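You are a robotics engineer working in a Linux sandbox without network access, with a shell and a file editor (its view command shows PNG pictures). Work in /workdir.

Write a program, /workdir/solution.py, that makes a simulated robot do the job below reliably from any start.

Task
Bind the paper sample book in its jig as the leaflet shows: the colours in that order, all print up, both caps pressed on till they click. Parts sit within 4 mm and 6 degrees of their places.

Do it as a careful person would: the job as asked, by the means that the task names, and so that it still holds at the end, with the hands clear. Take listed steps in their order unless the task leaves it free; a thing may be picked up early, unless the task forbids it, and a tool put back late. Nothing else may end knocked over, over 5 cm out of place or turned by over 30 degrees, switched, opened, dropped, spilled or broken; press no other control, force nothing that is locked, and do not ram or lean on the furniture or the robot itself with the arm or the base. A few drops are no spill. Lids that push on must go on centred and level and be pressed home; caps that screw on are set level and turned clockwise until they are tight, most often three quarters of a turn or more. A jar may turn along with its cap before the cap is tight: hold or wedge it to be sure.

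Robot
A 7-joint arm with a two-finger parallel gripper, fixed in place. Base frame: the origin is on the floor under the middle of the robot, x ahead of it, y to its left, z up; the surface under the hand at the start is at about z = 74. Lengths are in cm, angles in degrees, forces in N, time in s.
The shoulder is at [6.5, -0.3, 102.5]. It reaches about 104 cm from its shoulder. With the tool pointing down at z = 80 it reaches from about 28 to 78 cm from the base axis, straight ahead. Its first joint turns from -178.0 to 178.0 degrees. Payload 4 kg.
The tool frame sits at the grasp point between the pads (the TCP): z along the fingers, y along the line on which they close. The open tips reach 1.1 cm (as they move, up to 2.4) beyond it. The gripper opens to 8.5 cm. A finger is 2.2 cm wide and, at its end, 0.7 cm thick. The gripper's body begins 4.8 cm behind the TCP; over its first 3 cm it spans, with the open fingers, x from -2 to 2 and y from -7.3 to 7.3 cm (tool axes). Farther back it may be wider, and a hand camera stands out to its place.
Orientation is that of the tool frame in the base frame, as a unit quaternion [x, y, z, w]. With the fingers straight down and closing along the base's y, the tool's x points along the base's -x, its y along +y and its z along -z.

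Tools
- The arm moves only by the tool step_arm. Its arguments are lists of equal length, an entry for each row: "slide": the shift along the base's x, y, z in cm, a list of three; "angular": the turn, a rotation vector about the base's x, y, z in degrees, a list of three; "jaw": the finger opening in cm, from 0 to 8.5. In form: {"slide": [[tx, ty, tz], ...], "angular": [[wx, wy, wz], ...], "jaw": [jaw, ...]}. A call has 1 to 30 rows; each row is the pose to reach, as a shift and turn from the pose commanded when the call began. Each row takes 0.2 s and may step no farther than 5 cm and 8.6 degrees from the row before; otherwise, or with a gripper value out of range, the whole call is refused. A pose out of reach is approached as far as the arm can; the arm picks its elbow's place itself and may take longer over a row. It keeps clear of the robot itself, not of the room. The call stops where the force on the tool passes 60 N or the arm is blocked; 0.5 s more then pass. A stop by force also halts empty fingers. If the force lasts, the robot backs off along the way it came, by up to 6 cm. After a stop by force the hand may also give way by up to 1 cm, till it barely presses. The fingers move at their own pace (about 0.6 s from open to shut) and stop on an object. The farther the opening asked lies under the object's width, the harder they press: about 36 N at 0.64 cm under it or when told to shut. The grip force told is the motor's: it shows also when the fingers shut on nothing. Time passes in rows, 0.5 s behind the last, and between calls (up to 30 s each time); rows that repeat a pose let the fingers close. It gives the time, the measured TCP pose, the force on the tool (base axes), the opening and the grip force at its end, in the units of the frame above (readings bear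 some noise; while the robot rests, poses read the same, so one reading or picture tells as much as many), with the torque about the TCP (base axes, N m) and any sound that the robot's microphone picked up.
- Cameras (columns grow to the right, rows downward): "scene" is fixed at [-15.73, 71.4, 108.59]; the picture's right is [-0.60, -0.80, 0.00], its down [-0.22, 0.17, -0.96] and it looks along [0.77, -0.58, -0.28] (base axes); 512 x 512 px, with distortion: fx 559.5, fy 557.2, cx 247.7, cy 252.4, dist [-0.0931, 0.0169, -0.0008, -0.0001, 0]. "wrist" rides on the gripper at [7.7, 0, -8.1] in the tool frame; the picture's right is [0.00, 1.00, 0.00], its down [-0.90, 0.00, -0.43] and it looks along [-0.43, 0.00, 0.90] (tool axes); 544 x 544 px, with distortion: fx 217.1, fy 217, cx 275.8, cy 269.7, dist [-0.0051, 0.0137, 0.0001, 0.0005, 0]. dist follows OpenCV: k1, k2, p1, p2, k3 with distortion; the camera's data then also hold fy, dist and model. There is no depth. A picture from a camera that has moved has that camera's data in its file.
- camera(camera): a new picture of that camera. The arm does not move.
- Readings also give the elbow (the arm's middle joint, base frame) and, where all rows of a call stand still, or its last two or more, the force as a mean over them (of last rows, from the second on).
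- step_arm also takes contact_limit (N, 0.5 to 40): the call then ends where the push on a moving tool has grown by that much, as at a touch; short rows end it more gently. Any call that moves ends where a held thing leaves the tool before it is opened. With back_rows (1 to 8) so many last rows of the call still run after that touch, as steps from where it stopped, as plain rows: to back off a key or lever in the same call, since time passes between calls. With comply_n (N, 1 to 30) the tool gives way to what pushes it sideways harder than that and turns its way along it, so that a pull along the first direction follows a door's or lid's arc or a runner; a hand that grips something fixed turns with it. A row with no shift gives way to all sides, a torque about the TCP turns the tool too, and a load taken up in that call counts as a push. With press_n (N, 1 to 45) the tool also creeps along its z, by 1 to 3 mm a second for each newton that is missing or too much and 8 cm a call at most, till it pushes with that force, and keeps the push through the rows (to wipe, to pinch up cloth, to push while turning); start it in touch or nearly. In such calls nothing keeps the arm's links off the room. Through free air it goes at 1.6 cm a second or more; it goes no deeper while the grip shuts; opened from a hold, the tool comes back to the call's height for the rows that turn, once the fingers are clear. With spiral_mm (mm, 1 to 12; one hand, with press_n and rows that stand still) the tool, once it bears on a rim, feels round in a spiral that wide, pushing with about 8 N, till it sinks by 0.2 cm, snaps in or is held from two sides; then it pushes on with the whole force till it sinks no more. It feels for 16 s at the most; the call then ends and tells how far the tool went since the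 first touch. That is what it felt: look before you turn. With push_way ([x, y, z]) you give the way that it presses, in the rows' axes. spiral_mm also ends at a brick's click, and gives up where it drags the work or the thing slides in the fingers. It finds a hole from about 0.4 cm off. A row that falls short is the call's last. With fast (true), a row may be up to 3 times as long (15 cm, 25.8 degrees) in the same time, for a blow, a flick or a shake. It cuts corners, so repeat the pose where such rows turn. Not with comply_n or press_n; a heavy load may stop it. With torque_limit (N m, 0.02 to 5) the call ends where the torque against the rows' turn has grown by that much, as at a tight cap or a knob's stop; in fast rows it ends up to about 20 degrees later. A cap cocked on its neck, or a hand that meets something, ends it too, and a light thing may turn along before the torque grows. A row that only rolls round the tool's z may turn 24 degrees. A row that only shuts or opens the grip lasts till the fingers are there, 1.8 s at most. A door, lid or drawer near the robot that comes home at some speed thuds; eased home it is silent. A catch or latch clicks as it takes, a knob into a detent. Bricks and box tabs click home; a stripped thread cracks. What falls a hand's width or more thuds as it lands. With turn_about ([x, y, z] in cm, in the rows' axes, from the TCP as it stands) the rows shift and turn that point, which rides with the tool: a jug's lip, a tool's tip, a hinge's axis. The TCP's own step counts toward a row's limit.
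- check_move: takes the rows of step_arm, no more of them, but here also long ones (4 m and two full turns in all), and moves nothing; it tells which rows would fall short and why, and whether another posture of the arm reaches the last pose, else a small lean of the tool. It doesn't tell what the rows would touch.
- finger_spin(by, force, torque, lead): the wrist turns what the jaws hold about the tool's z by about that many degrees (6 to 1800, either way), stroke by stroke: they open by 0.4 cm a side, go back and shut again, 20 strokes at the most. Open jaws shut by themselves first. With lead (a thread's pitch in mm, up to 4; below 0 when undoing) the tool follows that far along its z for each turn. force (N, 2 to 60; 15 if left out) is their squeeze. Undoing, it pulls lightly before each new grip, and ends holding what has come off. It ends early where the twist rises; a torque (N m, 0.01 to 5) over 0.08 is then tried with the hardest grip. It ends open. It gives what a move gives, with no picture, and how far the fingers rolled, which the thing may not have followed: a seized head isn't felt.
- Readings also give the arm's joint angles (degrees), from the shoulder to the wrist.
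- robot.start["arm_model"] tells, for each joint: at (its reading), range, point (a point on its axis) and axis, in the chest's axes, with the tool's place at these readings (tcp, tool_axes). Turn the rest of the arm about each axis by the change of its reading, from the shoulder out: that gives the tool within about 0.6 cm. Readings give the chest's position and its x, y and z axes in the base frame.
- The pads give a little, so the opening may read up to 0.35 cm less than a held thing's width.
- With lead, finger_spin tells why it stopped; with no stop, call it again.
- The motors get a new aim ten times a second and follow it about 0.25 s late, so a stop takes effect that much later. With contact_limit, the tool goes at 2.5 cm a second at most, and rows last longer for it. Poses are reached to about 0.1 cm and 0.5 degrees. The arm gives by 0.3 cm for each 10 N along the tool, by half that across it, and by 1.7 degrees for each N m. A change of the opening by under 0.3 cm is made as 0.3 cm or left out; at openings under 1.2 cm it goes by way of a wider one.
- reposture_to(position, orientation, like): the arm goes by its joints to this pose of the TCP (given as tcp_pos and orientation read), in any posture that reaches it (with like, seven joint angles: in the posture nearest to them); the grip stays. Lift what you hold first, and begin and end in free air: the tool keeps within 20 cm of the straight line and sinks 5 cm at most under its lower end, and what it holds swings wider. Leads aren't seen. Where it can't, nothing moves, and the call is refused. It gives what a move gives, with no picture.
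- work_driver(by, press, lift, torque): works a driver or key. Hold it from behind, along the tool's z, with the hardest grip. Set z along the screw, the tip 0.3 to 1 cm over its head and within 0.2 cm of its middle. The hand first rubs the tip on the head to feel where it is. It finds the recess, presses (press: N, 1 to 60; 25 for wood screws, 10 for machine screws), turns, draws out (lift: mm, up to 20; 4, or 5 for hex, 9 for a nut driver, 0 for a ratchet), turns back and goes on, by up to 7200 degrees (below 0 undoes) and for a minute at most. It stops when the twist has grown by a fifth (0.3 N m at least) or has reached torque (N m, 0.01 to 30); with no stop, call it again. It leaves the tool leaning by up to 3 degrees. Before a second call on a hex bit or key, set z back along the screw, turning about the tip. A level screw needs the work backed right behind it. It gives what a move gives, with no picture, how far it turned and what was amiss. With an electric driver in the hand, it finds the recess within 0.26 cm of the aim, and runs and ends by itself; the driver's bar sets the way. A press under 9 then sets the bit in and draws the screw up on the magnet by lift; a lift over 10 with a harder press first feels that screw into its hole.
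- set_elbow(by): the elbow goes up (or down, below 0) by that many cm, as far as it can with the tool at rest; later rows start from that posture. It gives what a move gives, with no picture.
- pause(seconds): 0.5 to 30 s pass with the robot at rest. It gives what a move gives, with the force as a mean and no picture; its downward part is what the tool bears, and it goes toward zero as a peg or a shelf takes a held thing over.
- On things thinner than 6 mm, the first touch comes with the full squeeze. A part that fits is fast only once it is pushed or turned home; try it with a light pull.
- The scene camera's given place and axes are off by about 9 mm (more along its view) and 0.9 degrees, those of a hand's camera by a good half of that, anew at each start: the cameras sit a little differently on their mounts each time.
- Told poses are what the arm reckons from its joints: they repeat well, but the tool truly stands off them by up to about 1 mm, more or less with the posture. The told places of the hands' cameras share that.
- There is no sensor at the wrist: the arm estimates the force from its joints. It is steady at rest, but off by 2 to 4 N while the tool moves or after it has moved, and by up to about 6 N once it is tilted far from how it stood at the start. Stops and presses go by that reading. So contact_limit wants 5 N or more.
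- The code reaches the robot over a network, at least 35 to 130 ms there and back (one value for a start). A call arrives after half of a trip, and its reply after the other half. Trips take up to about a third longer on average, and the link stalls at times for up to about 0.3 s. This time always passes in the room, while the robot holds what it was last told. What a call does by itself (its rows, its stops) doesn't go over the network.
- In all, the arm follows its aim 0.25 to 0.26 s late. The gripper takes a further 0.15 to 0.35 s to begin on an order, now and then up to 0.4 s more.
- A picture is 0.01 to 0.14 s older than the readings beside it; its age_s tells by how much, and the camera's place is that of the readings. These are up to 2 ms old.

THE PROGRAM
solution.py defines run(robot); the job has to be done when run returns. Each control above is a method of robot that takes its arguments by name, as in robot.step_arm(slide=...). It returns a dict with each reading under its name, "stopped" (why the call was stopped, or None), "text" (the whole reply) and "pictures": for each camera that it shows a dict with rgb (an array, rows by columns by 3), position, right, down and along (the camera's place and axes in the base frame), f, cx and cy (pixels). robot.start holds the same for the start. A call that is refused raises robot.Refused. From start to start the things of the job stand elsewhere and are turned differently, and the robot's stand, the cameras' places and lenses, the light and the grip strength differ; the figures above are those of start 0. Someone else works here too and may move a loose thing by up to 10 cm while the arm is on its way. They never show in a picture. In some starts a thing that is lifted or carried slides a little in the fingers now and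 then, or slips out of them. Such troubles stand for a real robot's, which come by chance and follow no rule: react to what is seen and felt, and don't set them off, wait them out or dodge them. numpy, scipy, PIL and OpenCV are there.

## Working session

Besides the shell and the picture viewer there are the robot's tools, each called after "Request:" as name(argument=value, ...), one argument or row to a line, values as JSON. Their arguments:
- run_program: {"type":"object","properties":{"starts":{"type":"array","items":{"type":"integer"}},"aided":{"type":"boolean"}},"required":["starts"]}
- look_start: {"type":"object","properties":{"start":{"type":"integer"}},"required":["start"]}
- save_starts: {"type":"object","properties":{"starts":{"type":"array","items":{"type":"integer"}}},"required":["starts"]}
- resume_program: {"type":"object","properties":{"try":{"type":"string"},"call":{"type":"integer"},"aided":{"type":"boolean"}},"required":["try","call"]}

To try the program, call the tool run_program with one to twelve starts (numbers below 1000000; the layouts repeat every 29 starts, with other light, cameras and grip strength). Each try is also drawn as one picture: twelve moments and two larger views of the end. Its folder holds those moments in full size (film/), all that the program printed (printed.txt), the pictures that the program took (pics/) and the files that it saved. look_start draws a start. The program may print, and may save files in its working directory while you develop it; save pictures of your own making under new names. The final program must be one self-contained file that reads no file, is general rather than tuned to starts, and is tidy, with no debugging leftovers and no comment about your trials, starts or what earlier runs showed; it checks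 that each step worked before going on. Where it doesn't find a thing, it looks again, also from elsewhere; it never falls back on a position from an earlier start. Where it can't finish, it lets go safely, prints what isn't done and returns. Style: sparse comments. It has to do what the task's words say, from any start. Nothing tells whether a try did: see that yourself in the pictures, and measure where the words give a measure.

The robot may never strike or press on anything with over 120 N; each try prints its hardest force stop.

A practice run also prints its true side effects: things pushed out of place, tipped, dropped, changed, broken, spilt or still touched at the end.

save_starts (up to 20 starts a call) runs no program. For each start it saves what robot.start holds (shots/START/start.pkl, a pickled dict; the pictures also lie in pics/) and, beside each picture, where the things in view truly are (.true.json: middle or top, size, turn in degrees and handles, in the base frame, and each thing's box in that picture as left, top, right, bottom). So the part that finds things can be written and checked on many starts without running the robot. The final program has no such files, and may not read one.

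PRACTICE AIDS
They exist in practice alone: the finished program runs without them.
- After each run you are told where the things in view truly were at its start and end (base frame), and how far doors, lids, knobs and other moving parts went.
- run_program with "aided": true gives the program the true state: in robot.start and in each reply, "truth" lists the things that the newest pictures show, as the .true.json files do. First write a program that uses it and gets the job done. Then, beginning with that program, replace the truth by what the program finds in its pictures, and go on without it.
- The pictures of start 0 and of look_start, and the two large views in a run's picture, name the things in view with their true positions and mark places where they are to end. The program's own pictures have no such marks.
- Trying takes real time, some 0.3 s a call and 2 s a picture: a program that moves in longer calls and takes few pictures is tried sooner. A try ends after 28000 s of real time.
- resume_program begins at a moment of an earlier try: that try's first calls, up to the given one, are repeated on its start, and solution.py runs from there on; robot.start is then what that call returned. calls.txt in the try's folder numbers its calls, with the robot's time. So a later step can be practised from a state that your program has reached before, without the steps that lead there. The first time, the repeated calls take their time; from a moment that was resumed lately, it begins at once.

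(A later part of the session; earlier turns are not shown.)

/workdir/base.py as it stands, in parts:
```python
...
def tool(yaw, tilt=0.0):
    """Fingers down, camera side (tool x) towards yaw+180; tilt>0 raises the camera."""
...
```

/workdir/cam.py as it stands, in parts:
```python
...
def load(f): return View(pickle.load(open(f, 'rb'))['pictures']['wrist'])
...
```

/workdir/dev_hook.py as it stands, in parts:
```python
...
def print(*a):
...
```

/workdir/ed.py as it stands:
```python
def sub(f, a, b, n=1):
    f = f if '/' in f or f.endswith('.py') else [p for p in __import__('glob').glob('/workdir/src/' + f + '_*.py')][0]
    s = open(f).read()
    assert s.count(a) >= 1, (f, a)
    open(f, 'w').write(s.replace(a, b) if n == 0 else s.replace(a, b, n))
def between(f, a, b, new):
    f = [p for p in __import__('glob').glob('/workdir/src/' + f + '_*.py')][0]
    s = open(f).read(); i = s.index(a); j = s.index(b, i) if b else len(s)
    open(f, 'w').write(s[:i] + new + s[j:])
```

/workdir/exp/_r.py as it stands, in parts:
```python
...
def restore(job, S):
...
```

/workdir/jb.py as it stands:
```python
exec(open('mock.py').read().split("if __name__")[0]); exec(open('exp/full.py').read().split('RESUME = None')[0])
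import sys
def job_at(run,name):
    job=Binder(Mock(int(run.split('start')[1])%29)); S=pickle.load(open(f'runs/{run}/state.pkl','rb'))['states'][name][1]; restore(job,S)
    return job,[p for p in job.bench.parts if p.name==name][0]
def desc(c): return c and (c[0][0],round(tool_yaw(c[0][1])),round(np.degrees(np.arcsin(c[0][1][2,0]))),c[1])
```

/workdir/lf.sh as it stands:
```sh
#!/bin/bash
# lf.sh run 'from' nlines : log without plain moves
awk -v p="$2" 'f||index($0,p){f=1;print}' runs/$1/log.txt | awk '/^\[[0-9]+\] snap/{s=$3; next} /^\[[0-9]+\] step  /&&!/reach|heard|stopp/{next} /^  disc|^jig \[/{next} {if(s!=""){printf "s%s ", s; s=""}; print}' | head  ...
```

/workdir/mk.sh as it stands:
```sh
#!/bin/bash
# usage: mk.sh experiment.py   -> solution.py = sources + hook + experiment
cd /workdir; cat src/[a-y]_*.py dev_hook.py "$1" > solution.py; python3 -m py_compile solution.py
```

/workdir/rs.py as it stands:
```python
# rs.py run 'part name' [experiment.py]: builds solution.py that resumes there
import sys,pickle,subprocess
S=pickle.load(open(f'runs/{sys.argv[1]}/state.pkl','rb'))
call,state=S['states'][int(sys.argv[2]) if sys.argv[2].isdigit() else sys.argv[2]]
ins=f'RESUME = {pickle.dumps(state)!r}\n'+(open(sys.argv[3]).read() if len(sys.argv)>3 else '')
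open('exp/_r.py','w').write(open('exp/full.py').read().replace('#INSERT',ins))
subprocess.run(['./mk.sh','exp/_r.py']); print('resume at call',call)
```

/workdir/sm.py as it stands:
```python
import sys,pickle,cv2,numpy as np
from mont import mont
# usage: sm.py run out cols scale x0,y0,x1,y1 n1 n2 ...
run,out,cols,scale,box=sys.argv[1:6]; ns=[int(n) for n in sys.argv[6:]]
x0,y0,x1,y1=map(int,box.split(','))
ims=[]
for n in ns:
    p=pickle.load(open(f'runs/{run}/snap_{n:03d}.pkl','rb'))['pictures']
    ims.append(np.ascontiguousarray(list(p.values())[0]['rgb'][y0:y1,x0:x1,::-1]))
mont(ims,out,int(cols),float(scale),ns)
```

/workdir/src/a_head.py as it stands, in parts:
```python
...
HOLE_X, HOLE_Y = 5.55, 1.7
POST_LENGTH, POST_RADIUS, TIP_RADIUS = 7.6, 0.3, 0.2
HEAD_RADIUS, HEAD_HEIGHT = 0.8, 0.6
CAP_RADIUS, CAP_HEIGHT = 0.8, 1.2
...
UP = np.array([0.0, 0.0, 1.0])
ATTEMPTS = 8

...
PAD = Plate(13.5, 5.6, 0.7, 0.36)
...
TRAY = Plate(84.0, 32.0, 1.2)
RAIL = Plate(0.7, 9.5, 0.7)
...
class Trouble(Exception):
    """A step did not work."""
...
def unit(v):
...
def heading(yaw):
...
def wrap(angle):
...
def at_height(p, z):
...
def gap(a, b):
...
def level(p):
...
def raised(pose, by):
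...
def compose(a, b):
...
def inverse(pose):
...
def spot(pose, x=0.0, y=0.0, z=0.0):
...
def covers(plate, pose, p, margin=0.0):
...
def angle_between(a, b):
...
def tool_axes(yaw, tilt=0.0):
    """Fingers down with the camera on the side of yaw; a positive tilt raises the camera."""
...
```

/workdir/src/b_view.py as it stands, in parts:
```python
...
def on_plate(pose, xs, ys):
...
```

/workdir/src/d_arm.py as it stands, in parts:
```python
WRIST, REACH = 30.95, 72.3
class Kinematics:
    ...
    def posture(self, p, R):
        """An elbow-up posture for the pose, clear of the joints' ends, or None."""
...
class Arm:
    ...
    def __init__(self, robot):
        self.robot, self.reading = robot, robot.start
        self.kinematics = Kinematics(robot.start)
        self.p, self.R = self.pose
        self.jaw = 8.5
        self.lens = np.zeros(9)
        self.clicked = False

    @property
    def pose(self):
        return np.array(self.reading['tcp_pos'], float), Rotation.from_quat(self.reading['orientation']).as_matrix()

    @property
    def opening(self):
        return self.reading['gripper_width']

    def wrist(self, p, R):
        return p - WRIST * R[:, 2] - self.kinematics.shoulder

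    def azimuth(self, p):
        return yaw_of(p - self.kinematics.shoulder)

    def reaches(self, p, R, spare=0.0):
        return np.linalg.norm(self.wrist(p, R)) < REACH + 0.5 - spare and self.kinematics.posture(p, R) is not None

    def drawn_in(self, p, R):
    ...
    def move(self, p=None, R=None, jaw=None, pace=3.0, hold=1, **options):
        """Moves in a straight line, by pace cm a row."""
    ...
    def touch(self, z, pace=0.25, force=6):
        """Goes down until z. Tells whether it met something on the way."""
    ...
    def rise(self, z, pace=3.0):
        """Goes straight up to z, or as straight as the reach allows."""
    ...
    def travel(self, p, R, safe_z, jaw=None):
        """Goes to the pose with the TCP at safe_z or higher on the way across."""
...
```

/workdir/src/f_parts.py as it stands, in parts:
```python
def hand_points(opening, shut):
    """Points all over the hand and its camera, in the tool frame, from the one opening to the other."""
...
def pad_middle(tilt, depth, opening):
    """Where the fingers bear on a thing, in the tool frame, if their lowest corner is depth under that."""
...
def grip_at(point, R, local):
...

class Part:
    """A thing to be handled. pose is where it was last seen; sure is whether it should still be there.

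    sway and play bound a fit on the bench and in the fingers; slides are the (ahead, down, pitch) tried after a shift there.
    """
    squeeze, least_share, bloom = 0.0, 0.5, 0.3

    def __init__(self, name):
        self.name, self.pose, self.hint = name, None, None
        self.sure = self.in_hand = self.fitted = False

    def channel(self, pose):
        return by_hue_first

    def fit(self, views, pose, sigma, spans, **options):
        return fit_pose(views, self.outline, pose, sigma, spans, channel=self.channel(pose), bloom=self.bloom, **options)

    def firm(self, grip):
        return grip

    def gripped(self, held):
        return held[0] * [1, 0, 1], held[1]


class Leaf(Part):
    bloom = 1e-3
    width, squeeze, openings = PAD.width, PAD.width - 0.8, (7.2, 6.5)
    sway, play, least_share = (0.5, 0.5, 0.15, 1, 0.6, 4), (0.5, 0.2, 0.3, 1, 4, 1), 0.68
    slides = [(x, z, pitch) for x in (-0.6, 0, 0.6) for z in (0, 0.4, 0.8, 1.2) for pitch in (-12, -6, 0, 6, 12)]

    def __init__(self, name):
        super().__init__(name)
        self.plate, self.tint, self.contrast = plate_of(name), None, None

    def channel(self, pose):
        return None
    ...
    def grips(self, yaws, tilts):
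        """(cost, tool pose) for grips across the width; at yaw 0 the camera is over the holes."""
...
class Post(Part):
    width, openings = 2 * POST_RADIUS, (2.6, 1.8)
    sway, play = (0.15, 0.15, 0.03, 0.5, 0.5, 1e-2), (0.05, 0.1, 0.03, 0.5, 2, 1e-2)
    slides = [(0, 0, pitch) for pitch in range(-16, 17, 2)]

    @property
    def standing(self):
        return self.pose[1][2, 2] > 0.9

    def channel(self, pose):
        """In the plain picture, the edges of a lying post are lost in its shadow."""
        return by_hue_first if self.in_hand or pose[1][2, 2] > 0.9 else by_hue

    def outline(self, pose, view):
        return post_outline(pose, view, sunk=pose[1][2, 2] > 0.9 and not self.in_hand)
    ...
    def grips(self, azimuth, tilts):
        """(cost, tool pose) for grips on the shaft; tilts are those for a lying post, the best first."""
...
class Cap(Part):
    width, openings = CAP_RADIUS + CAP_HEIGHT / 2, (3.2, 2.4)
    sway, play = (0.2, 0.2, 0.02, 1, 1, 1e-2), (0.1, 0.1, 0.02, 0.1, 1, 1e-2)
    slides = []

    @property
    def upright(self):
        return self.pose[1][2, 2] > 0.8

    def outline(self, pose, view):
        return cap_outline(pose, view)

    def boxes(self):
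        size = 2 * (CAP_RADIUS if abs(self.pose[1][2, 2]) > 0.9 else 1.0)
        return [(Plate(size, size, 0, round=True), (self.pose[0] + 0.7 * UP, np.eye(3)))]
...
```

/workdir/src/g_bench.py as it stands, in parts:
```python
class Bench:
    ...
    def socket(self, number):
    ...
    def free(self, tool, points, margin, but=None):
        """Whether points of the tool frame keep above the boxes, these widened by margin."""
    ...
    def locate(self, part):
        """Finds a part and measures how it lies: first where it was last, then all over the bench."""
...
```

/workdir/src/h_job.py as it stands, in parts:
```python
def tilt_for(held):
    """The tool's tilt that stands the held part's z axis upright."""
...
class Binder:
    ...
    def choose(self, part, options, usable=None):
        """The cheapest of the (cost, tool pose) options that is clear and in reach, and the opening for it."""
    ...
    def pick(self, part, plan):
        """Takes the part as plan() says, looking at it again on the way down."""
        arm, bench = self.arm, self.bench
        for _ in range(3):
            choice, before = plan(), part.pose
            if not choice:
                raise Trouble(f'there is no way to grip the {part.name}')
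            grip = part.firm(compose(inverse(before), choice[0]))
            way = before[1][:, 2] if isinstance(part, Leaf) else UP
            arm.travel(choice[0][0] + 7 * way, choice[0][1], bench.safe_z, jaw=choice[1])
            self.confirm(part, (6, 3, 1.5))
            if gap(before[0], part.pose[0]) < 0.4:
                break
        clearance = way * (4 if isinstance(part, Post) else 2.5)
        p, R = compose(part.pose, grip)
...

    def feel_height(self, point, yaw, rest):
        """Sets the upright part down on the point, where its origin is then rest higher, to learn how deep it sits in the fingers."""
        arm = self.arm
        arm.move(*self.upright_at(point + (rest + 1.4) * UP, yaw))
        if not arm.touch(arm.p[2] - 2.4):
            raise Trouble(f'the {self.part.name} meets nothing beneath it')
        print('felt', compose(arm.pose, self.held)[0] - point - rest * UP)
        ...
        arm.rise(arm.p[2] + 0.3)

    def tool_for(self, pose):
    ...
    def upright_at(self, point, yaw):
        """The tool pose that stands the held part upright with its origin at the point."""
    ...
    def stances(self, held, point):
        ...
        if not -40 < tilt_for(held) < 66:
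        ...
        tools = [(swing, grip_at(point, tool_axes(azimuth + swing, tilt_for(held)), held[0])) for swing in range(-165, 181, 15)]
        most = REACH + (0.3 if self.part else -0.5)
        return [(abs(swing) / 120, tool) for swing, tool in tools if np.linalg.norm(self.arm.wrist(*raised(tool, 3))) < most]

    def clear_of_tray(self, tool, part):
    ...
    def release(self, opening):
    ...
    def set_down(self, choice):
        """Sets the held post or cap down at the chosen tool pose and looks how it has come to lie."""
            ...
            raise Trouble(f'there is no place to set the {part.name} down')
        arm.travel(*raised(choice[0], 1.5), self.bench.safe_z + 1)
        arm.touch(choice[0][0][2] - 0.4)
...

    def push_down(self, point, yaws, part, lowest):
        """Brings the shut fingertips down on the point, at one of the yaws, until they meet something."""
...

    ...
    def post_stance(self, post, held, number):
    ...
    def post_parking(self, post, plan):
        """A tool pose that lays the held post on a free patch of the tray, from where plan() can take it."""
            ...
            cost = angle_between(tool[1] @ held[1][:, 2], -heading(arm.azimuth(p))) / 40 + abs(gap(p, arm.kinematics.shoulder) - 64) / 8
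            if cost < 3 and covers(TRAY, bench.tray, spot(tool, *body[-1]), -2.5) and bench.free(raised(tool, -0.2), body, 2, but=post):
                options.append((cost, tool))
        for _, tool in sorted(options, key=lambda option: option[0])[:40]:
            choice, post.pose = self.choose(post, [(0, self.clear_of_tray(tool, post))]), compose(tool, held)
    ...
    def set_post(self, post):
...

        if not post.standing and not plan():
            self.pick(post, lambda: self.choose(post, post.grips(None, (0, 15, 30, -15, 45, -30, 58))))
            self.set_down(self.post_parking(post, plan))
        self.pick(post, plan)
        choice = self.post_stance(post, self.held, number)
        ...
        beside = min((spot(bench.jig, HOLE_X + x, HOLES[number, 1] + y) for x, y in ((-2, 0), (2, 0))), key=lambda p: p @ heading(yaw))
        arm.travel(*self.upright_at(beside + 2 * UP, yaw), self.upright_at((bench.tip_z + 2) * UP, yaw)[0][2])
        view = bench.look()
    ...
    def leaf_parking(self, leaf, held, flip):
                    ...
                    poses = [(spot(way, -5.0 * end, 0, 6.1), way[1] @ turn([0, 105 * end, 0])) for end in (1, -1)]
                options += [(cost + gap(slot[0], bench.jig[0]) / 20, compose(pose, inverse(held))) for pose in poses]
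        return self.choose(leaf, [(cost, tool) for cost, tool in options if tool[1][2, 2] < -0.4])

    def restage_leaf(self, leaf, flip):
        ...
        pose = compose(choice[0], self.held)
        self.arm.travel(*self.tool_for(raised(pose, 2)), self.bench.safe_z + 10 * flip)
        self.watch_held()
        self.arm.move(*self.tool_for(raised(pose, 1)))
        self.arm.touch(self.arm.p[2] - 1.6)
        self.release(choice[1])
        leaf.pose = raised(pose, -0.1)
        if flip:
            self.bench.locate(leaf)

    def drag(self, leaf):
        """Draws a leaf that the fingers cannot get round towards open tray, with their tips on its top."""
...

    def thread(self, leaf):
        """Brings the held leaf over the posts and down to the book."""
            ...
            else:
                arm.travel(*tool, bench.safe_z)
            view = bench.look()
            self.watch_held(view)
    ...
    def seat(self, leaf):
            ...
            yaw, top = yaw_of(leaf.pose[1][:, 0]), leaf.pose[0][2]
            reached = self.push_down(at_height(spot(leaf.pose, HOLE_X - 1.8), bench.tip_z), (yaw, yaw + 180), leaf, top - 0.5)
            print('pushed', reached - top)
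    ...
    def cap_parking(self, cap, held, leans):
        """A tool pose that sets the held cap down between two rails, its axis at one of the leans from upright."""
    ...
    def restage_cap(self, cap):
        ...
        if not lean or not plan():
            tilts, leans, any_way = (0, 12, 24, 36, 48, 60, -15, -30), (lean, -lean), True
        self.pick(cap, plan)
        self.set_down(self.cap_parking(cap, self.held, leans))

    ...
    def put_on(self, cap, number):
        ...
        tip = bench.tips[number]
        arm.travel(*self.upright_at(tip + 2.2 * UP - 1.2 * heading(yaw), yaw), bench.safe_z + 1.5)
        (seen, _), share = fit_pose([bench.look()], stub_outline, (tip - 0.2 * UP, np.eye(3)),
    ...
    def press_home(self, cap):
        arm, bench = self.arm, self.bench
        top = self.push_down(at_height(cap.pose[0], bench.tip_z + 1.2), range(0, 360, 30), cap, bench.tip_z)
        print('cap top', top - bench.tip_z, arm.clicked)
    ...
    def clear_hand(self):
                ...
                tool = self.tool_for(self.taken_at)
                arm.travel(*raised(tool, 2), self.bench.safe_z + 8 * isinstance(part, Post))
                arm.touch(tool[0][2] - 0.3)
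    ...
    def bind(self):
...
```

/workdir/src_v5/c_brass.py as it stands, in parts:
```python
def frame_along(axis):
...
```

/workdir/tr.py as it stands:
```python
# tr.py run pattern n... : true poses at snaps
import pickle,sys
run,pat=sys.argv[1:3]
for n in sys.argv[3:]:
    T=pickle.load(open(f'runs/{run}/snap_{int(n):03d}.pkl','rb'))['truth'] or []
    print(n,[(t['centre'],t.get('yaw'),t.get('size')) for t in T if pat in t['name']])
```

```bash
cd /workdir && ./lf.sh 031_start67 "=== begin second post" 40 150 | grep -vE "^socket|jig share" | head -22; echo; ./lf.sh 031_start70 "=== begin first post" 22 150 | grep -vE "^socket|jig share"; echo; ./lf.sh 031_start33 "=== begin black" 200 140 | grep -vE "confirm|^socket|  shown|^hang|searched" | head -64
```

```text
=== begin second post 97
s35 post shares [0.   0.93] [66.56  3.04 75.19] [-0.   -0.01  1.  ]
s36 confirm second post [66.53  3.03 75.19] [-0.03 -0.01 -0.  ] [-0.31 -0.03 -0.  ] 0.87
s37 confirm second post [66.55  3.04 75.19] [ 0.02  0.   -0.  ] [-0.24  0.05 -0.  ] 0.85
[115] {cl: 8} 190.6 [66.24, 3.05, 82.43] yaw 3.0 tilt 12.0 F [-1.4, 0.3, -0.1] w 2.56 0.1 q27,41  
second post: it slipped out of the fingers
=== begin second post 130
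s43 post shares [0.   0.77 0.78 0.78 0.78 0.78] [66.7   3.17 76.23] [ 0.9   0.42 -0.12]
s44 confirm second post [66.65  3.19 76.16] [-0.04  0.04  0.11] [-0.05 -0.01 -0.69] 0.73
s45 confirm second post [66.65  3.19 76.15] [-0.    0.   -0.01] [-0.03  0.06 -0.08] 0.74
[149] {cl: 8} 241.6 [68.87, 4.17, 78.04] yaw 24.4 tilt 30.2 F [-1.8, 0.5, 0.4] w 2.65 0.0 q14,7  
second post: there is no place to set the second post down
[156] {cl: 6} 254.7 [68.88, 4.14, 78.03] yaw 24.3 tilt 30.2 F [-2.2, 1.6, 3.3] w 0.61 30.2 q15,7  
=== begin second post 168
s51 post shares [0.   0.77 0.77 0.78 0.77 0.78] [66.64  3.23 76.15] [ 0.9   0.42 -0.11]
s52 confirm second post [66.6   3.21 76.18] [-0.03  0.01  0.13] [-0.05 -0.01 -0.62] 0.68
s53 confirm second post [66.59  3.24 76.07] [-0.01  0.03 -0.11] [-0.05  0.03 -0.42] 0.8
[187] {cl: 8} 301.5 [68.72, 4.22, 77.96] yaw 24.1 tilt 30.2 F [0.4, 0.5, -1.3] w 2.65 0.1 q-21,7  
second post: there is no place to set the second post down
[194] {cl: 6} 314.5 [68.86, 4.2, 77.98] yaw 24.2 tilt 30.3 F [-0.4, -0.6, 4.9] w 0.61 29.9 q-23,7  
=== begin second post 206
s59 post shares [0.   0.82 0.82 0.82 0.82 0.82] [66.59  3.33 76.21] [ 0.9   0.41 -0.12]

=== begin first post 55
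s25 post shares [0.   0.87] [62.26  7.06 75.17] [ 0.   -0.01  1.  ]
s26 confirm first post [62.25  7.09 75.17] [-0.01  0.04  0.  ] [-0.23 -0.08 -0.  ] 0.88
s27 confirm first post [62.24  7.07 75.17] [-0.01 -0.02 -0.  ] [-0.14 -0.02 -0.  ] 0.84
[73] {cl: 8} 125.0 [61.98, 7.09, 82.51] yaw 7.3 tilt 12.3 F [0.8, -2.4, 0.7] w 2.55 0.0 q0,33  
first post: it slipped out of the fingers
=== begin first post 89
s33 post shares [0.   0.72 0.26 0.25 0.36 0.35 0.4  0.43 0.49 0.49 0.4 ] [67.42 21.84 76.08] [-0.92  0.38 -0.07]
first post: there is no way to grip the first post
=== begin first post 110
s39 post shares [0.   0.72 0.72 0.25 0.26 0.28 0.4  0.38 0.42 0.46 0.35] [67.4  21.88 76.25] [-0.92  0.37 -0.1 ]
first post: there is no way to grip the first post
=== begin first post 131

=== begin black 752
[760] {cl: 8} 1129.6 [50.64, 45.95, 77.51] yaw 133.9 tilt -0.1 F [-0.6, -1.2, 0.1] w 7.19 0.0 q-19,62  
s190 held black [0.11 0.01 1.37] [0.06 0.01 0.02] [ 0.31 -0.01 -0.02] 0.83
black: it slipped out of the fingers
s193 jig share [ 0.01  0.01 -0.  ] [0.86 0.84]
=== begin black 775
s196 leaf share black 0.57 [62.6  37.77 74.29] [0.09 0.85 0.52]
s197 verified 0.48 ('black', (0.800078115470822))
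s215 leaf share black 0.97 [60.73 39.21 80.15] [-0.01  0.95  0.31]
s216 verified 0.77 ('black', (0.26852172072476516))
s217 contrast black 0.39775282 0.48731187
[836] {cl: 8} 1275.7 [57.05, 40.53, 80.73] yaw 35.6 tilt 5.6 F [0.0, 1.2, 0.6] w 6.47 0.1 q-13,67  
held black [1.06 0.34 3.38] [-0.29  0.34 -0.36] [-3.31  4.84  8.66] 0.45
[841]  1285.3 [63.82, 56.05, 88.79] yaw 96.4 tilt 35.6 F [-2.1, 0.4, -1.5] w 4.59 0.1 q-14,24 stopped in row 20: the held thing left the too
black: it slipped out of the fingers
s223 jig share [ 0.   -0.03 -0.  ] [0.99 0.99]
=== begin black 850
s226 leaf share black 1.0 [64.01 56.08 74.28] [-0.02 -0.01  1.  ]
s227 verified 0.96 ('black', (0.09054280961314948))
s228 contrast black 0.62517226 0.48731187
[867] {cl: 10} 1326.9 [64.15, 56.17, 77.89] yaw 30.1 tilt 20.1 F [-1.8, 0.3, -1.7] w 0.0 29.5 q-28,58  
[871] {cl: 8} 1332.9 [63.49, 54.97, 76.91] yaw 30.1 tilt 20.1 F [-1.7, -0.4, -0.2] w 0.0 29.8 q-28,53 STOP 10 
[875] {cl: 8} 1337.9 [62.73, 53.62, 76.91] yaw 30.1 tilt 20.1 F [-1.2, 0.5, -0.8] w 0.0 29.8 q-28,49 STOP 5 
[879] {cl: 8} 1343.1 [61.98, 52.3, 76.92] yaw 30.1 tilt 20.1 F [-1.5, 0.3, -0.3] w 0.0 29.8 q-28,46 STOP 6 
s231 leaf share black 0.98 [62.71 53.94 74.3 ] [0.01 0.   1.  ]
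s232 verified 0.96 ('black', (0.09634696141395875))
[893] {cl: 10} 1365.8 [62.83, 54.0, 77.83] yaw 29.9 tilt 20.0 F [-1.0, 0.3, 0.2] w 0.0 29.4 q-31,52  
[897] {cl: 8} 1371.5 [61.58, 53.26, 76.93] yaw 29.9 tilt 20.0 F [-2.0, -0.4, -0.7] w 0.0 26.5 q-31,48 STOP 8 
[901] {cl: 8} 1376.6 [60.25, 52.56, 76.91] yaw 29.9 tilt 20.2 F [-2.1, 0.6, 0.4] w 0.0 27.1 q-31,44 STOP 5 
[905] {cl: 8} 1381.8 [59.03, 51.82, 76.89] yaw 29.9 tilt 19.9 F [-0.6, -0.4, 1.4] w 0.0 30.0 q-30,42 STOP 6 
s235 leaf share black 0.99 [61.45 53.57 74.28] [-0.02  0.    1.  ]
s236 verified 0.92 ('black', (0.12975305815575755))
[923] {cl: 8} 1408.1 [62.04, 49.55, 76.08] yaw 94.8 tilt 39.4 F [-1.9, 0.3, 0.0] w 6.53 0.2 q-42,47  
held black [ 2.05 -0.01  5.24] [ 0.12 -0.01  1.2 ] [ 0.3   5.68 -1.31] 0.33
black: there is no place to lay the black leaf down
[931] {cl: 6} 1420.4 [62.08, 49.58, 76.27] yaw 100.9 tilt 39.3 F [-2.4, -0.3, 0.8] w 5.64 29.1 q-39,54 STOP 11 
s242 jig share [ 0.01  0.01 -0.  ] [0.98 0.99]
=== begin black 940
s245 leaf share black 0.97 [60.9 53.5 74.3] [-0.01 -0.    1.  ]
s246 verified 0.87 ('black', (0.1362944515562986))
s247 contrast black 0.6307996 0.48731187
[962] {cl: 8} 1471.6 [61.91, 49.66, 76.14] yaw 94.8 tilt 39.8 F [-1.8, -1.0, -0.6] w 6.53 0.0 q-62,54  
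held black [ 2.3  -0.08  3.56] [ 0.45 -0.08 -0.46] [ 0.39 11.95 -0.05] 0.31
black: there is no place to lay the black leaf down
[970] {cl: 6} 1484.1 [62.08, 49.71, 76.23] yaw 106.8 tilt 39.9 F [-2.3, -2.8, 3.6] w 5.78 29.3 q-57,68  
s253 jig share [-0.02 -0.01 -0.  ] [0.99 0.99]
=== begin black 979
s256 leaf share black 0.98 [60.23 53.34 74.23] [-0.03 -0.01  1.  ]
s257 verified 0.85 ('black', (0.07384495999601912))
s258 contrast black 0.64410293 0.48731187
[997] {cl: 10} 1530.3 [60.84, 53.65, 77.8] yaw 30.0 tilt 10.0 F [-0.9, 0.7, -0.3] w 0.0 29.8 q-50,75  
[1001] {cl: 8} 1536.5 [59.52, 52.95, 76.84] yaw 30.0 tilt 10.1 F [-0.4, -0.4, -0.2] w 0.0 30.0 q-49,71 STOP 10 
[1005] {cl: 8} 1541.5 [58.29, 52.21, 76.85] yaw 30.0 tilt 9.8 F [-0.3, -0.6, 0.2] w 0.0 26.5 q-49,68 STOP 5 
[1009] {cl: 8} 1546.6 [56.92, 51.47, 76.85] yaw 30.0 tilt 9.8 F [-1.4, -0.5, 1.6] w 0.0 26.9 q-48,65 STOP 5 
s261 leaf share black 0.92 [58.48 52.79 74.31] [0.   0.01 1.  ]
s262 verified 0.9 ('black', (0.09164991338242104))
[1023] {cl: 10} 1567.5 [58.87, 53.29, 77.76] yaw 60.0 tilt 10.1 F [-1.3, 0.5, -0.7] w 0.0 23.8 q-43,70  
[1027] {cl: 8} 1573.3 [58.13, 52.02, 76.84] yaw 60.0 tilt 10.1 F [-0.2, 0.2, 1.4] w 0.0 23.6 q-43,65 STOP 9 
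[1031] {cl: 8} 1578.5 [57.41, 50.75, 76.85] yaw 60.0 tilt 10.1 F [-1.5, -0.1, 0.7] w 0.0 27.3 q-43,63 STOP 6 
[1035] {cl: 8} 1583.5 [56.84, 49.73, 76.89] yaw 60.0 tilt 10.8 F [-1.1, -0.4, -0.1] w 0.0 24.2 q-43,59 STOP 5 
s265 leaf share black 0.96 [57.95 52.25 74.27] [-0. -0.  1.]
s266 verified 0.91 ('black', (0.07251694023897107))
[1049] {cl: 10} 1622.6 [58.28, 52.83, 77.85] yaw 60.0 tilt 10.0 F [-0.6, -1.5, 0.3] w 0.0 29.8 q-39,67  
[1053] {cl: 8} 1628.5 [57.02, 52.13, 76.85] yaw 60.0 tilt 10.0 F [-0.6, -1.3, 0.0] w 0.0 27.4 q-39,63 STOP 9 
```

```bash
cd /workdir && python3 - <<'E'
from ed import *
sub('a','ATTEMPTS = 8','ATTEMPTS = 10')
sub('f','''    sway and play bound a fit on the bench and in the fingers; slides are the (ahead, down, pitch) tried after a shift there.
    """''','''    sway and play bound a fit on the bench and in the fingers; slides are the (ahead, down, pitch) tried after a shift there.
    corners are those of a box round it.
    """''')
sub('f','''    sway, play, least_share = (0.5, 0.5, 0.15, 1, 0.6, 4)''','''    corners = corners_of(PAD.length, PAD.width, -PAD.height, 0)
    sway, play, least_share = (0.5, 0.5, 0.15, 1, 0.6, 4)''')
sub('f','''    width, openings = 2 * POST_RADIUS, (2.6, 1.8)
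''','''    width, openings = 2 * POST_RADIUS, (2.6, 1.8)
    corners = corners_of(2 * HEAD_RADIUS, 2 * HEAD_RADIUS, 0, POST_LENGTH)
''')
sub('f','''    width, openings = CAP_RADIUS + CAP_HEIGHT / 2, (3.2, 2.4)
''','''    width, openings = CAP_RADIUS + CAP_HEIGHT / 2, (3.2, 2.4)
    corners = corners_of(2 * CAP_RADIUS, 2 * CAP_RADIUS, -CAP_HEIGHT / 2, CAP_HEIGHT / 2)
''')
sub('f','''class Part:''','''def corners_of(length, width, bottom, top):
    return np.array(list(product((-length / 2, length / 2), (-width / 2, width / 2), (bottom, top))))


class Part:''')
sub('h','''    def feel_height(''','''    def carry(self, tool, spare=0.0):
        """Travels to the tool pose, high enough for all of the held part to pass over the posts."""
        corners = self.held[0] + self.part.corners @ self.held[1].T
        hang = max(-(corners @ R[2]).min() for R in (self.arm.R, tool[1]))
        self.arm.travel(*tool, max(self.bench.safe_z, self.bench.tip_z + hang + 2) + spare)

    def feel_height(''')
sub('h',"arm.travel(*raised(choice[0], 1.5), self.bench.safe_z + 1)","self.carry(raised(choice[0], 1.5))")
sub('h',"arm.travel(*self.upright_at(beside + 2 * UP, yaw), self.upright_at((bench.tip_z + 2) * UP, yaw)[0][2])","self.carry(self.upright_at(beside + 2 * UP, yaw))")
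sub('h',"self.arm.travel(*self.tool_for(raised(pose, 2)), self.bench.safe_z + 10 * flip)","self.carry(self.tool_for(raised(pose, 2)), spare=2.5)")
sub('h',"                arm.travel(*tool, bench.safe_z)\n","                self.carry(tool)\n")
sub('h',"arm.travel(*self.upright_at(tip + 2.2 * UP - 1.2 * heading(yaw), yaw), bench.safe_z + 1.5)","self.carry(self.upright_at(tip + 2.2 * UP - 1.2 * heading(yaw), yaw), spare=0.5)")
sub('h',"arm.travel(*raised(tool, 2), self.bench.safe_z + 8 * isinstance(part, Post))","self.carry(raised(tool, 2), spare=2.5)")
sub('h','''                options += [(cost + gap(slot[0], bench.jig[0]) / 20, compose(pose, inverse(held))) for pose in poses]
''','''                options += [(cost + gap(slot[0], bench.jig[0]) / 20 + 20 * drop, compose(raised(pose, drop), inverse(held)))
                            for pose in poses for drop in (0, 0.5, 1) if leaf.in_hand or not drop]
''')
sub('h','''        self.arm.touch(self.arm.p[2] - 1.6)
        self.release(choice[1])
        leaf.pose = raised(pose, -0.1)
        if flip:
''','''        self.arm.touch(self.arm.p[2] - 1.6)
        self.release(choice[1])
        leaf.pose = raised(pose, -0.1)
        if pose[0][2] > self.bench.tray_z + RAIL.height + leaf.plate.height + 0.4:
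''')
E
cat > t45.py <<'E'
exec(open('jb.py').read())
job,post=job_at('031_start67','second post'); b=job.bench; arm=job.arm
A=pickle.load(open('runs/031_start67/state.pkl','rb')); restore(job,A['states'][168][1])
post.pose=np.array([66.6,3.21,76.18]),frame_along(unit(np.array([0.9,0.42,-0.11]))); number=1
def plan(): return job.choose(post, post.grips(arm.azimuth(post.pose[0]), (62, 55, 69, -30, -37)), lambda held: job.post_stance(post, held, number))
print('socket',b.socket(1),gap(b.socket(1),arm.kinematics.shoulder), plan())
c=job.choose(post, post.grips(None, (0, 15, 30, -15, 45, -30, 58))); print(desc(c))
job.part=post; post.in_hand=True; job.held=compose(inverse(c[0]),post.pose)
t=time.time(); r=job.post_parking(post,plan); print(desc(r),post.pose[0],post.pose[1][:,2],time.time()-t)
for tl in (-37,-30,-20,0,20,35,53,60): 
    held=(np.array([0,0,2.3])+0*UP, None)
    ax=np.array([np.sin(np.radians(tl)),0,-np.cos(np.radians(tl))]); held=(np.array([0,0,2.2])-4*ax,frame_along(ax))
    print(tl, desc(job.post_stance(post,held,1)))
E
python3 t45.py
```

```text
socket [73.68 31.9  77.2 ] 74.83779763657255 None
(array([68.77,  4.22, 77.97]), 25, 30, 2.6)
None [50.26 29.95 76.1 ] [-0.83 -0.56 -0.05] 1.046698808670044
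-37 (array([73.57, 30.58, 82.36]), -95, -37, 2.6)
-30 (array([73.58, 30.8 , 82.5 ]), -95, -30, 2.6)
-20 (array([73.61, 31.15, 82.67]), -95, -20, 2.6)
0 None
20 (array([73.25, 31.28, 82.67]), 55, 20, 2.6)
35 (array([72.71, 31.08, 82.4 ]), 40, 35, 2.6)
53 (array([72.33, 30.76, 81.92]), 40, 53, 2.6)
60 (array([71.95, 31.08, 81.7 ]), 25, 60, 2.6)
```

```bash
cd /workdir && cat >> t45.py <<'E'
held=job.held; bench=b
tilt = min(wrap(tilt_for(held) + np.array([93, -93])), key=abs); print('tilt',tilt)
body = held[0] + np.outer(np.linspace(0, POST_LENGTH, 9), held[1][:, 2])
options = []
for p, swing in product(on_plate(bench.tray, np.linspace(-35, 35, 29), np.linspace(-12.5, 12.5, 11)), range(0, 360, 30)):
    tool = grip_at(p + (HEAD_RADIUS + 0.1) * UP, tool_axes(arm.azimuth(p) + swing, tilt), held[0])
    cost = angle_between(tool[1] @ held[1][:, 2], -heading(arm.azimuth(p))) / 40 + abs(gap(p, arm.kinematics.shoulder) - 64) / 8
    if covers(TRAY, bench.tray, spot(tool, *body[-1]), -2.5) and bench.free(raised(tool, -0.2), body, 2, but=post):
        options.append((cost, tool,swing,gap(p, arm.kinematics.shoulder)))
options.sort(key=lambda o:o[0]); print(len(options)); S=''
for i,(c,tool,sw,r) in enumerate(options):
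    choice, post.pose = job.choose(post, [(0, job.clear_of_tray(tool, post))]), compose(tool, held)
    ok=choice and plan()
    S+='+' if ok else '.' if choice else 'x'
    if ok and S.count('+')<6: print(i,round(c,1),sw,round(r))
    if i>250: break
print(S)
E
python3 t45.py | tail -9
```

```text
60 (array([71.95, 31.08, 81.7 ]), 25, 60, 2.6)
tilt 33.320076709919704
252
65 1.9 240 61
74 2.1 210 53
75 2.1 150 53
76 2.1 240 59
79 2.2 240 58
xxxxxxxxxxxxxxxxxxxxxxxxxxxxxxxxxxxxxxxxxxxxxxxxxxxxxxxxxxxxxxxxx+xxxxxxxx+++xx+++++++++++++++++++++++x+++++++++..+++..++++++.+++++.++.+++++++.+++++...+++....++..++++.+++.+++x.+++++++..+.++x....+.+.+++...+....+..+......++++++.+++.++++.+.+++..++..xx++xx
```

```bash
cd /workdir && python3 - <<'E'
from ed import *
sub('h','''            if cost < 3 and covers(''','''            if cost < 4 and arm.within(*tool) and covers(''')
sub('h',"key=lambda option: option[0])[:40]:","key=lambda option: option[0])[:100]:")
sub('d','''    def reaches(self, p, R, spare=0.0):
        return np.linalg.norm(self.wrist(p, R)) < REACH + 0.5 - spare and self.kinematics.posture(p, R) is not None
''','''    def within(self, p, R, spare=0.0):
        return np.linalg.norm(self.wrist(p, R)) < REACH + 0.5 - spare

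    def reaches(self, p, R, spare=0.0):
        return self.within(p, R, spare) and self.kinematics.posture(p, R) is not None
''')
sub('h','''        most = REACH + (0.3 if self.part else -0.5)
        return [(abs(swing) / 120, tool) for swing, tool in tools if np.linalg.norm(self.arm.wrist(*raised(tool, 3))) < most]''',
'''        return [(abs(swing) / 120, tool) for swing, tool in tools if self.arm.within(*raised(tool, 3), spare=0.2 if self.part else 1)]''')
# generic drag
between('h','''    def drag(self, leaf):''','''    def thread(self, leaf):''','')
between('h','''    def push_down(self''','''    # Posts''','''    def push_down(self, points, yaws, part, lowest):
        """Brings the shut fingertips down on one of the points, at one of the yaws, until they meet something. Tells at what height."""
        arm, hand = self.arm, hand_points(0, 0)
        options = [(abs(wrap(yaw - arm.azimuth(point))) / 120 + tilt / 5 + gap(point, points[0]), point,
                    grip_at(point, tool_axes(yaw, tilt), pad_middle(tilt, 0, 0))) for point in points for yaw in yaws for tilt in (0, 10, 20)]
        options = [(cost + 10 * (not self.bench.free(tool, hand, 0.1, but=part)), point, tool)
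                   for cost, point, tool in options if arm.reaches(*raised(tool, 1.5))]
        if not options:
            raise Trouble(f'there is no way to press on the {part.name}')
        _, point, tool = min(options, key=lambda option: option[0])
        arm.travel(*raised(tool, 1.5), self.bench.safe_z + 0.6, jaw=0)
        arm.touch(tool[0][2] + lowest - point[2], pace=0.3, force=10)
        return point[2] + arm.pose[0][2] - tool[0][2]

    def drag(self, part):
        """Draws a part that the fingers cannot get round towards open ground, with their tips on its top."""
        arm, bench = self.arm, self.bench
        ground, outward = min(bench.ground(part.pose[0]), bench.tray_z), heading(arm.azimuth(part.pose[0]))
        low, high = part.corners[0] - 1.2, part.corners[-1] + 1.2
        around = [at_height(spot(part.pose, *(low + (high - low) * shares)), ground + 0.5) for shares in product(np.linspace(0, 1, 4), repeat=3)]

        def crowding(way):
            places = [p + reach * way for p in around for reach in (1.5, 3, 5)]
            return 0.05 * way @ outward + np.mean([3 * (bench.ground(p) != ground) + (not bench.free(level(p), np.zeros((1, 3)), 0, but=part))
                                                   for p in places])

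        way = min((heading(yaw) for yaw in range(0, 360, 30)), key=crowding)
        self.push_down([part.top + ahead * way for ahead in (0, 0.4)], range(0, 360, 30), part, ground)
        for stroke in range(3 if isinstance(part, Leaf) else 1):
            if stroke:
                arm.rise(arm.p[2] + 0.6)
                arm.touch(arm.p[2] - 3, force=8)
            arm.move(arm.p - 0.25 * UP)
            arm.move(arm.p + 1.8 * way, pace=0.4)
        arm.rise(bench.safe_z, pace=1.5)
        bench.locate(part)

    def free_up(self, part, plan):
        for _ in range(3):
            if not plan():
                self.drag(part)

''')
sub('h',"self.push_down(at_height(spot(leaf.pose, HOLE_X - 1.8), bench.tip_z), (yaw","self.push_down([at_height(spot(leaf.pose, HOLE_X - 1.8), bench.tip_z)], (yaw")
sub('h',"self.push_down(at_height(cap.pose[0], bench.tip_z + 1.2), range","self.push_down([at_height(cap.pose[0], bench.tip_z + 0.7)], range")
sub('h','''        for _ in range(3):
            if not plan():
                self.drag(leaf)
        self.pick(leaf, plan)''','''        self.free_up(leaf, plan)
        self.pick(leaf, plan)''')
sub('h','''        if not post.standing and not plan():
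            self.pick(post, lambda: self.choose(post, post.grips(None, (0, 15, 30, -15, 45, -30, 58))))
            self.set_down(self.post_parking(post, plan))
''','''        def any_grip():
            return self.choose(post, post.grips(arm.azimuth(post.pose[0]), (0, 15, 30, -15, 45, -30, 58)))

        if not post.standing:
            self.free_up(post, any_grip)
        if not post.standing and not plan():
            self.pick(post, any_grip)
            self.set_down(self.post_parking(post, plan))
''')
sub('h','''            tilts, leans, any_way = (0, 12, 24, 36, 48, 60, -15, -30), (lean, -lean), True
''','''            tilts, leans, any_way = (0, 12, 24, 36, 48, 60, -15, -30), (lean, -lean), True
            self.free_up(cap, plan)
''')
sub('f','''    def channel(self, pose):
        return by_hue_first

''','''    @property
    def top(self):
        """Where a finger may bear on it as it lies."""
        return spot(self.pose, z=HEAD_HEIGHT / 2 * isinstance(self, Post)) + CAP_RADIUS * UP * (not isinstance(self, Leaf))

    def channel(self, pose):
        return by_hue_first

''')
E
grep -n "def restage_cap" -A16 src/h_job.py
```

```text
457:    def restage_cap(self, cap):
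458-        """Turns the cap a quarter towards upright or, where the hand cannot, takes it to a better place."""
459-        def plan():
460-            grips = cap.grips(self.arm.azimuth(cap.pose[0]), tilts, any_way)
461-            return self.choose(cap, grips, lambda held: self.cap_parking(cap, held, leans))
462-
463-        lean = 90 * round(angle_between(cap.pose[1][:, 2], UP) / 90)
464-        tilts, leans, any_way = (55, -35, 60, -30), (lean - 90, 90 - lean), False
465-        if not lean or not plan():
466-            tilts, leans, any_way = (0, 12, 24, 36, 48, 60, -15, -30), (lean, -lean), True
467-            self.free_up(cap, plan)
468-        self.pick(cap, plan)
469-        self.set_down(self.cap_parking(cap, self.held, leans))
470-
471-    def fit_cap(self, cap):
472-        arm, bench, number = self.arm, self.bench, self.bench.caps.index(cap)
473-
```

```bash
cd /workdir && python3 - <<'E'
from ed import *
sub('f','''    @property
    def top(self):
        """Where a finger may bear on it as it lies."""
        return spot(self.pose, z=HEAD_HEIGHT / 2 * isinstance(self, Post)) + CAP_RADIUS * UP * (not isinstance(self, Leaf))

''','')
sub('f',"    corners are those of a box round it.\n","    corners are those of a box round it, and top is where a finger may bear on it as it lies.\n")
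sub('f','''    def channel(self, pose):
        return None
''','''    @property
    def top(self):
        return self.pose[0]

    def channel(self, pose):
        return None
''')
sub('f','''        return self.pose[1][2, 2] > 0.9

''','''        return self.pose[1][2, 2] > 0.9

    @property
    def top(self):
        return spot(self.pose, z=HEAD_HEIGHT / 2) + HEAD_RADIUS * UP

''')
sub('f','''        return self.pose[1][2, 2] > 0.8

''','''        return self.pose[1][2, 2] > 0.8

    @property
    def top(self):
        return self.pose[0] + CAP_RADIUS * UP

''')
sub('h','''            self.free_up(cap, plan)
        self.pick(cap, plan)
        self.set_down(self.cap_parking(cap, self.held, leans))
''','''        if plan():
            self.pick(cap, plan)
            self.set_down(self.cap_parking(cap, self.held, leans))
        else:
            self.drag(cap)
''')
E
python3 rs.py 031_start70 89 exp/stop_posts.py 2>/dev/null; ls exp; cat exp/x3.py
```

```text
_r.py
e1.py
e2.py
e3.py
e4.py
full.py
inj.py
inj2.py
x1.py
x2.py
x3.py
x4.py
def EXPERIMENT(job):
    job.see_to(job.bench.leaves[6])
```

```bash
cd /workdir && cat > exp/one.py <<'E'
class Done(Exception): pass
def EXPERIMENT(job):
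    see_to=job.see_to; first=[]
    def once(part):
        first.append(part)
        if part is not first[0] and first[0].fitted: raise Done
        see_to(part)
    job.see_to=once
    with suppress(Done): job.bind()
E
python3 rs.py 031_start70 89 exp/one.py
```

```text
resume at call 89
```

Request:
resume_program(
  try="031_start70",
  call=89,
  aided=true,
)

```text
start 70: the program ran to its end; ended at 373 s after 148 calls; force stops 0; side effects: none; picture: runs/032_start70/film.png
truly, at the start (base frame, cm): binding jig middle [67.8, 32.7, 76.2], turned -123.0 degrees; grey punched board middle [37.5, 32.6, 76.0], turned -45.0 degrees; purple sample pad middle [81.7, 1.8, 76.2], turned -45.0 degrees; blue sample pad middle [39.7, 57.3, 76.2], turned -45.0 degrees; green sample pad middle [77.1, 19.9, 76.2], turned -45.0 degrees; yellow sample pad middle [26.2, 43.9, 76.2], turned -45.0 degrees; orange sample pad middle [70.4, 13.2, 76.2], turned -45.0 degrees; red sample pad middle [44.3, 39.3, 76.2], turned -45.0 degrees; pink sample pad middle [88.5, 8.6, 76.2], turned -45.0 degrees; white sample pad middle [33.0, 50.6, 76.2], turned -45.0 degrees; black title board middle [51.0, 46.0, 76.0], turned -45.0 degrees; brass binding post middle [62.3, 7.1, 79.0], turned -45.0 degrees; brass binding post middle [66.5, 2.9, 79.0], turned -45.0 degrees; brass post cap middle [63.5, 19.7, 75.8], turned -54.0 degrees; brass post cap middle [62.5, -1.4, 75.8], turned 67.0 degrees
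truly, at the end (base frame, cm): binding jig middle [67.8, 32.7, 76.2], turned -123.0 degrees; grey punched board middle [37.5, 32.6, 76.0], turned -45.0 degrees; purple sample pad middle [81.7, 1.8, 76.2], turned -45.0 degrees; blue sample pad middle [39.7, 57.3, 76.2], turned -45.0 degrees; green sample pad middle [77.1, 19.9, 76.2], turned -45.0 degrees; yellow sample pad middle [26.2, 43.9, 76.2], turned -45.0 degrees; orange sample pad middle [70.4, 13.2, 76.2], turned -45.0 degrees; red sample pad middle [44.3, 39.3, 76.2], turned -45.0 degrees; pink sample pad middle [88.5, 8.6, 76.2], turned -45.0 degrees; white sample pad middle [33.0, 50.6, 76.2], turned -45.0 degrees; black title board middle [51.0, 46.0, 76.0], turned -45.0 degrees; brass binding post middle [63.2, 23.0, 75.8], turned -107.0 degrees; brass binding post middle [69.4, 38.3, 80.4], turned 2.0 degrees; brass post cap middle [63.5, 19.7, 75.8], turned -54.0 degrees; brass post cap middle [62.5, -1.4, 75.8], turned 67.0 degrees; sample book board middle [57.3, 26.2, 74.9], turned -45.0 degrees
first post: something is in the way of the fingers at the first post
first post: it slipped out of the fingers
finished
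```

```bash
cd /workdir && ./lf.sh 032_start70 "=== begin" 50 150 | grep -v confirm; python3 rs.py 031_start67 130 exp/one.py
```

```text
=== begin first post 0
s3 post shares [0.   0.72 0.35 0.26 0.3  0.3  0.17 0.33 0.37 0.38 0.36 0.3 ] [67.4  21.84 76.12] [-0.92  0.38 -0.07]
[14] {cl: 10} 175.8 [67.11, 21.88, 79.24] yaw 30.2 tilt -0.4 F [-0.7, -3.0, 1.7] w 0.0 24.3 q3,65 STOP 10 
s6 post shares [0.   0.75] [66.6  21.36 76.24] [-0.91  0.4  -0.1 ]
[34] {cl: 8} 204.9 [60.38, 23.9, 78.17] yaw 155.8 tilt -36.8 F [0.3, -2.1, 1.9] w 1.77 0.1 q81,48 STOP 9 
first post: something is in the way of the fingers at the first post
s11 jig share [-0.02  0.03 -0.01] [0.9  0.89]
socket 0 0.16 [-0.02 -0.02 -0.  ] [-0.12 -0.08  7.6 ] False
socket 1 0.11 [-0.01 -0.01  0.  ] [-0.08  0.05  7.6 ] False
=== begin first post 45
s14 post shares [0.   0.4  0.44 0.42 0.46 0.44] [61.13 23.78 75.55] [ 0.91 -0.4   0.09]
s20 post shares [0.   0.96] [66.48  2.82 75.18] [-0.  0.  1.]
[83] {cl: 8} 281.4 [66.28, 2.79, 82.51] yaw 2.5 tilt 11.8 F [-0.3, -0.4, 1.8] w 2.55 0.2 q-29,43  
s23   searched 0.36 0.5
held first post [-0.42 -0.07  7.38] [ 0.93 -0.07  0.15] [0.15 9.55 0.04] 0.5
[91] {cl: 6} 293.9 [68.64, 36.8, 87.26] yaw 46.3 tilt 3.4 F [0.4, -0.5, 3.2] w 0.0 20.0 q-19,89 STOP 4 
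felt [0.41 0.34 2.7 ]
[92]  294.9 [68.32, 36.63, 87.44] yaw 46.3 tilt 3.3 F [0.9, -1.9, 1.0] w 0.0 24.5 q-19,88 stopped in row 2: the held thing left the tool; the commande
first post: it slipped out of the fingers
s26 jig share [-0.01 -0.04 -0.01] [0.87 0.88]
socket 0 0.21 [-0.01 -0.01 -0.  ] [-0.24 -0.14  7.6 ] False
socket 1 0.11 [-0.01 -0.01  0.  ] [-0.1   0.04  7.6 ] False
=== begin first post 104
s29 post shares [0.   0.89 0.9 ] [68.32 36.54 77.2 ] [0.02 0.01 1.  ]
[121] {cl: 8} 337.8 [68.29, 36.62, 84.5] yaw 30.3 tilt 12.1 F [-1.2, -1.2, 1.9] w 2.65 0.0 q-11,60  
s32 held first post [-1.54 -0.01  7.18] [-0.14 -0.01 -0.04] [-0.03 -1.34 -0.01] 0.95
[129] {cl: 6} 348.4 [68.02, 36.34, 84.54] yaw 31.0 tilt 14.2 F [-0.6, -1.9, 0.5] w 0.61 28.8 q-12,55 STOP 9 
felt [ 0.04 -0.03  0.04]
s33 held first post [-1.59  0.07  7.21] [-0.04  0.08 -0.01] [ 0.36 -0.39  0.09] 0.91
[136] {cl: 6} 356.3 [69.04, 38.01, 83.91] yaw 31.3 tilt 15.0 F [-1.5, -2.3, 7.0] w 0.61 28.8 q-13,56  
insert [0. 0. 0.] -0.6259565837774232
s36 jig share [-0.01 -0.05  0.01] [0.86 0.86]
socket 0 1.0 [ 0.    0.05 -0.  ] [0.08 0.11 7.6 ] True
socket 1 0.14 [-0.    0.02 -0.  ] [-0.05  0.04  7.6 ] False
=== done first post
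finished
lens [-0.3  -0.21  0.31 -0.35 -0.16  0.54  0.22  0.31  0.11] floor 73.96147343780105
resume at call 130
```

Request:
resume_program(
  try="031_start67",
  call=130,
  aided=true,
)

```text
start 67: the program ran to its end; ended at 339 s after 84 calls; force stops 0; side effects: none; picture: runs/033_start67/film.png
truly, at the start (base frame, cm): binding jig middle [68.5, 29.1, 76.2], turned -136.0 degrees; grey punched board middle [37.5, 32.6, 76.0], turned -45.0 degrees; purple sample pad middle [81.7, 1.8, 76.2], turned -45.0 degrees; blue sample pad middle [39.7, 57.3, 76.2], turned -45.0 degrees; green sample pad middle [77.1, 19.9, 76.2], turned -45.0 degrees; yellow sample pad middle [26.2, 43.9, 76.2], turned -45.0 degrees; orange sample pad middle [70.4, 13.2, 76.2], turned -45.0 degrees; red sample pad middle [44.3, 39.3, 76.2], turned -45.0 degrees; pink sample pad middle [88.5, 8.6, 76.2], turned -45.0 degrees; white sample pad middle [33.0, 50.6, 76.2], turned -45.0 degrees; black title board middle [51.0, 46.0, 76.0], turned -45.0 degrees; brass binding post middle [62.3, 7.1, 79.0], turned -45.0 degrees; brass binding post middle [66.5, 2.9, 79.0], turned -45.0 degrees; brass post cap middle [48.5, 15.3, 75.8], turned 10.0 degrees; brass post cap middle [52.8, 18.0, 75.8], turned 138.0 degrees; sample book board middle [57.3, 26.2, 74.9], turned -45.0 degrees
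truly, at the end (base frame, cm): binding jig middle [68.5, 29.1, 76.2], turned -136.0 degrees; grey punched board middle [37.5, 32.6, 76.0], turned -45.0 degrees; purple sample pad middle [81.7, 1.8, 76.2], turned -45.0 degrees; blue sample pad middle [39.7, 57.3, 76.2], turned -45.0 degrees; green sample pad middle [77.1, 19.9, 76.2], turned -45.0 degrees; yellow sample pad middle [26.2, 43.9, 76.2], turned -45.0 degrees; orange sample pad middle [70.5, 13.2, 76.2], turned -44.0 degrees; red sample pad middle [44.3, 39.3, 76.2], turned -45.0 degrees; pink sample pad middle [88.5, 8.6, 76.2], turned -45.0 degrees; white sample pad middle [33.0, 50.6, 76.2], turned -45.0 degrees; black title board middle [51.0, 46.0, 76.0], turned -45.0 degrees; brass binding post middle [71.4, 34.2, 80.4], turned -25.0 degrees; brass binding post middle [73.7, 31.8, 80.4], turned 15.0 degrees; brass post cap middle [48.5, 15.3, 75.8], turned 10.0 degrees; brass post cap middle [52.8, 18.0, 75.8], turned 138.0 degrees; sample book board middle [57.3, 26.2, 74.9], turned -45.0 degrees
finished
```

```bash
cd /workdir && python3 sm.py 032_start70 m.png 4 1 130,170,430,470 12 14 23 32; python3 tr.py 032_start70 "binding post" 22 23 24; sed -n '/\[83\]/,/\[92\]/p' runs/032_start70/log.txt | cut -c1-140 | sed -E 's/ M \[[^]]*\]//'
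```

```text
22 [([63.2, 23.0, 75.8], -107.0, [1.6, 1.6, 7.6]), ([66.5, 2.9, 79.0], -45.0, [1.6, 1.6, 7.6])]
23 [([63.2, 23.0, 75.8], -107.0, [1.6, 1.6, 7.6]), ([68.4, 36.7, 81.0], 1.0, [1.6, 1.6, 7.6])]
24 [([63.2, 23.0, 75.8], -107.0, [1.6, 1.6, 7.6]), ([68.4, 36.7, 81.0], 2.0, [1.6, 1.6, 7.6])]
[83] step {'contact_limit': 8} 281.4 [66.28, 2.79, 82.51] yaw 2.5 tilt 11.8 F [-0.3, -0.4, 1.8] w 2.55 0.2 q-29,43  
[84] step  283.3 [66.29, 2.8, 82.53] yaw 2.5 tilt 11.8 F [-0.4, -0.2, 1.9] w 0.61 28.4 q-29,43  
[85] step  284.7 [66.22, 2.81, 84.53] yaw 2.5 tilt 11.8 F [0.1, -0.4, 0.2] w 0.61 28.2 q-28,45  
[86] step  286.3 [66.22, 2.79, 93.79] yaw 2.5 tilt 11.8 F [-1.0, -0.7, 1.1] w 0.61 28.7 q-23,58  
[87] step  289.4 [68.16, 36.39, 93.73] yaw 46.2 tilt 11.6 F [-1.3, -0.7, 0.6] w 0.54 28.1 q-21,76  
[88] step  290.7 [68.25, 36.47, 86.92] yaw 46.2 tilt 11.9 F [-2.0, -0.9, 6.2] w 0.54 27.9 q-21,66  
[89] snap 23
  searched 0.36 0.5
held first post [-0.42 -0.07  7.38] [ 0.93 -0.07  0.15] [0.15 9.55 0.04] 0.5
jig [ 0.02  0.03 -0.  ] [0.99 0.99]
[90] step  292.6 [68.54, 36.73, 87.21] yaw 46.2 tilt 2.8 F [-0.2, 0.1, 14.0] w 0.0 20.0 q-19,90  
[91] step {'contact_limit': 6} 293.9 [68.64, 36.8, 87.26] yaw 46.3 tilt 3.4 F [0.4, -0.5, 3.2] w 0.0 20.0 q-19,89 stoppe
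felt [0.41 0.34 2.7 ]
[92] step  294.9 [68.32, 36.63, 87.44] yaw 46.3 tilt 3.3 F [0.9, -1.9, 1.0] w 0.0 24.5 q-19,88 stopped in row 2: the he
```

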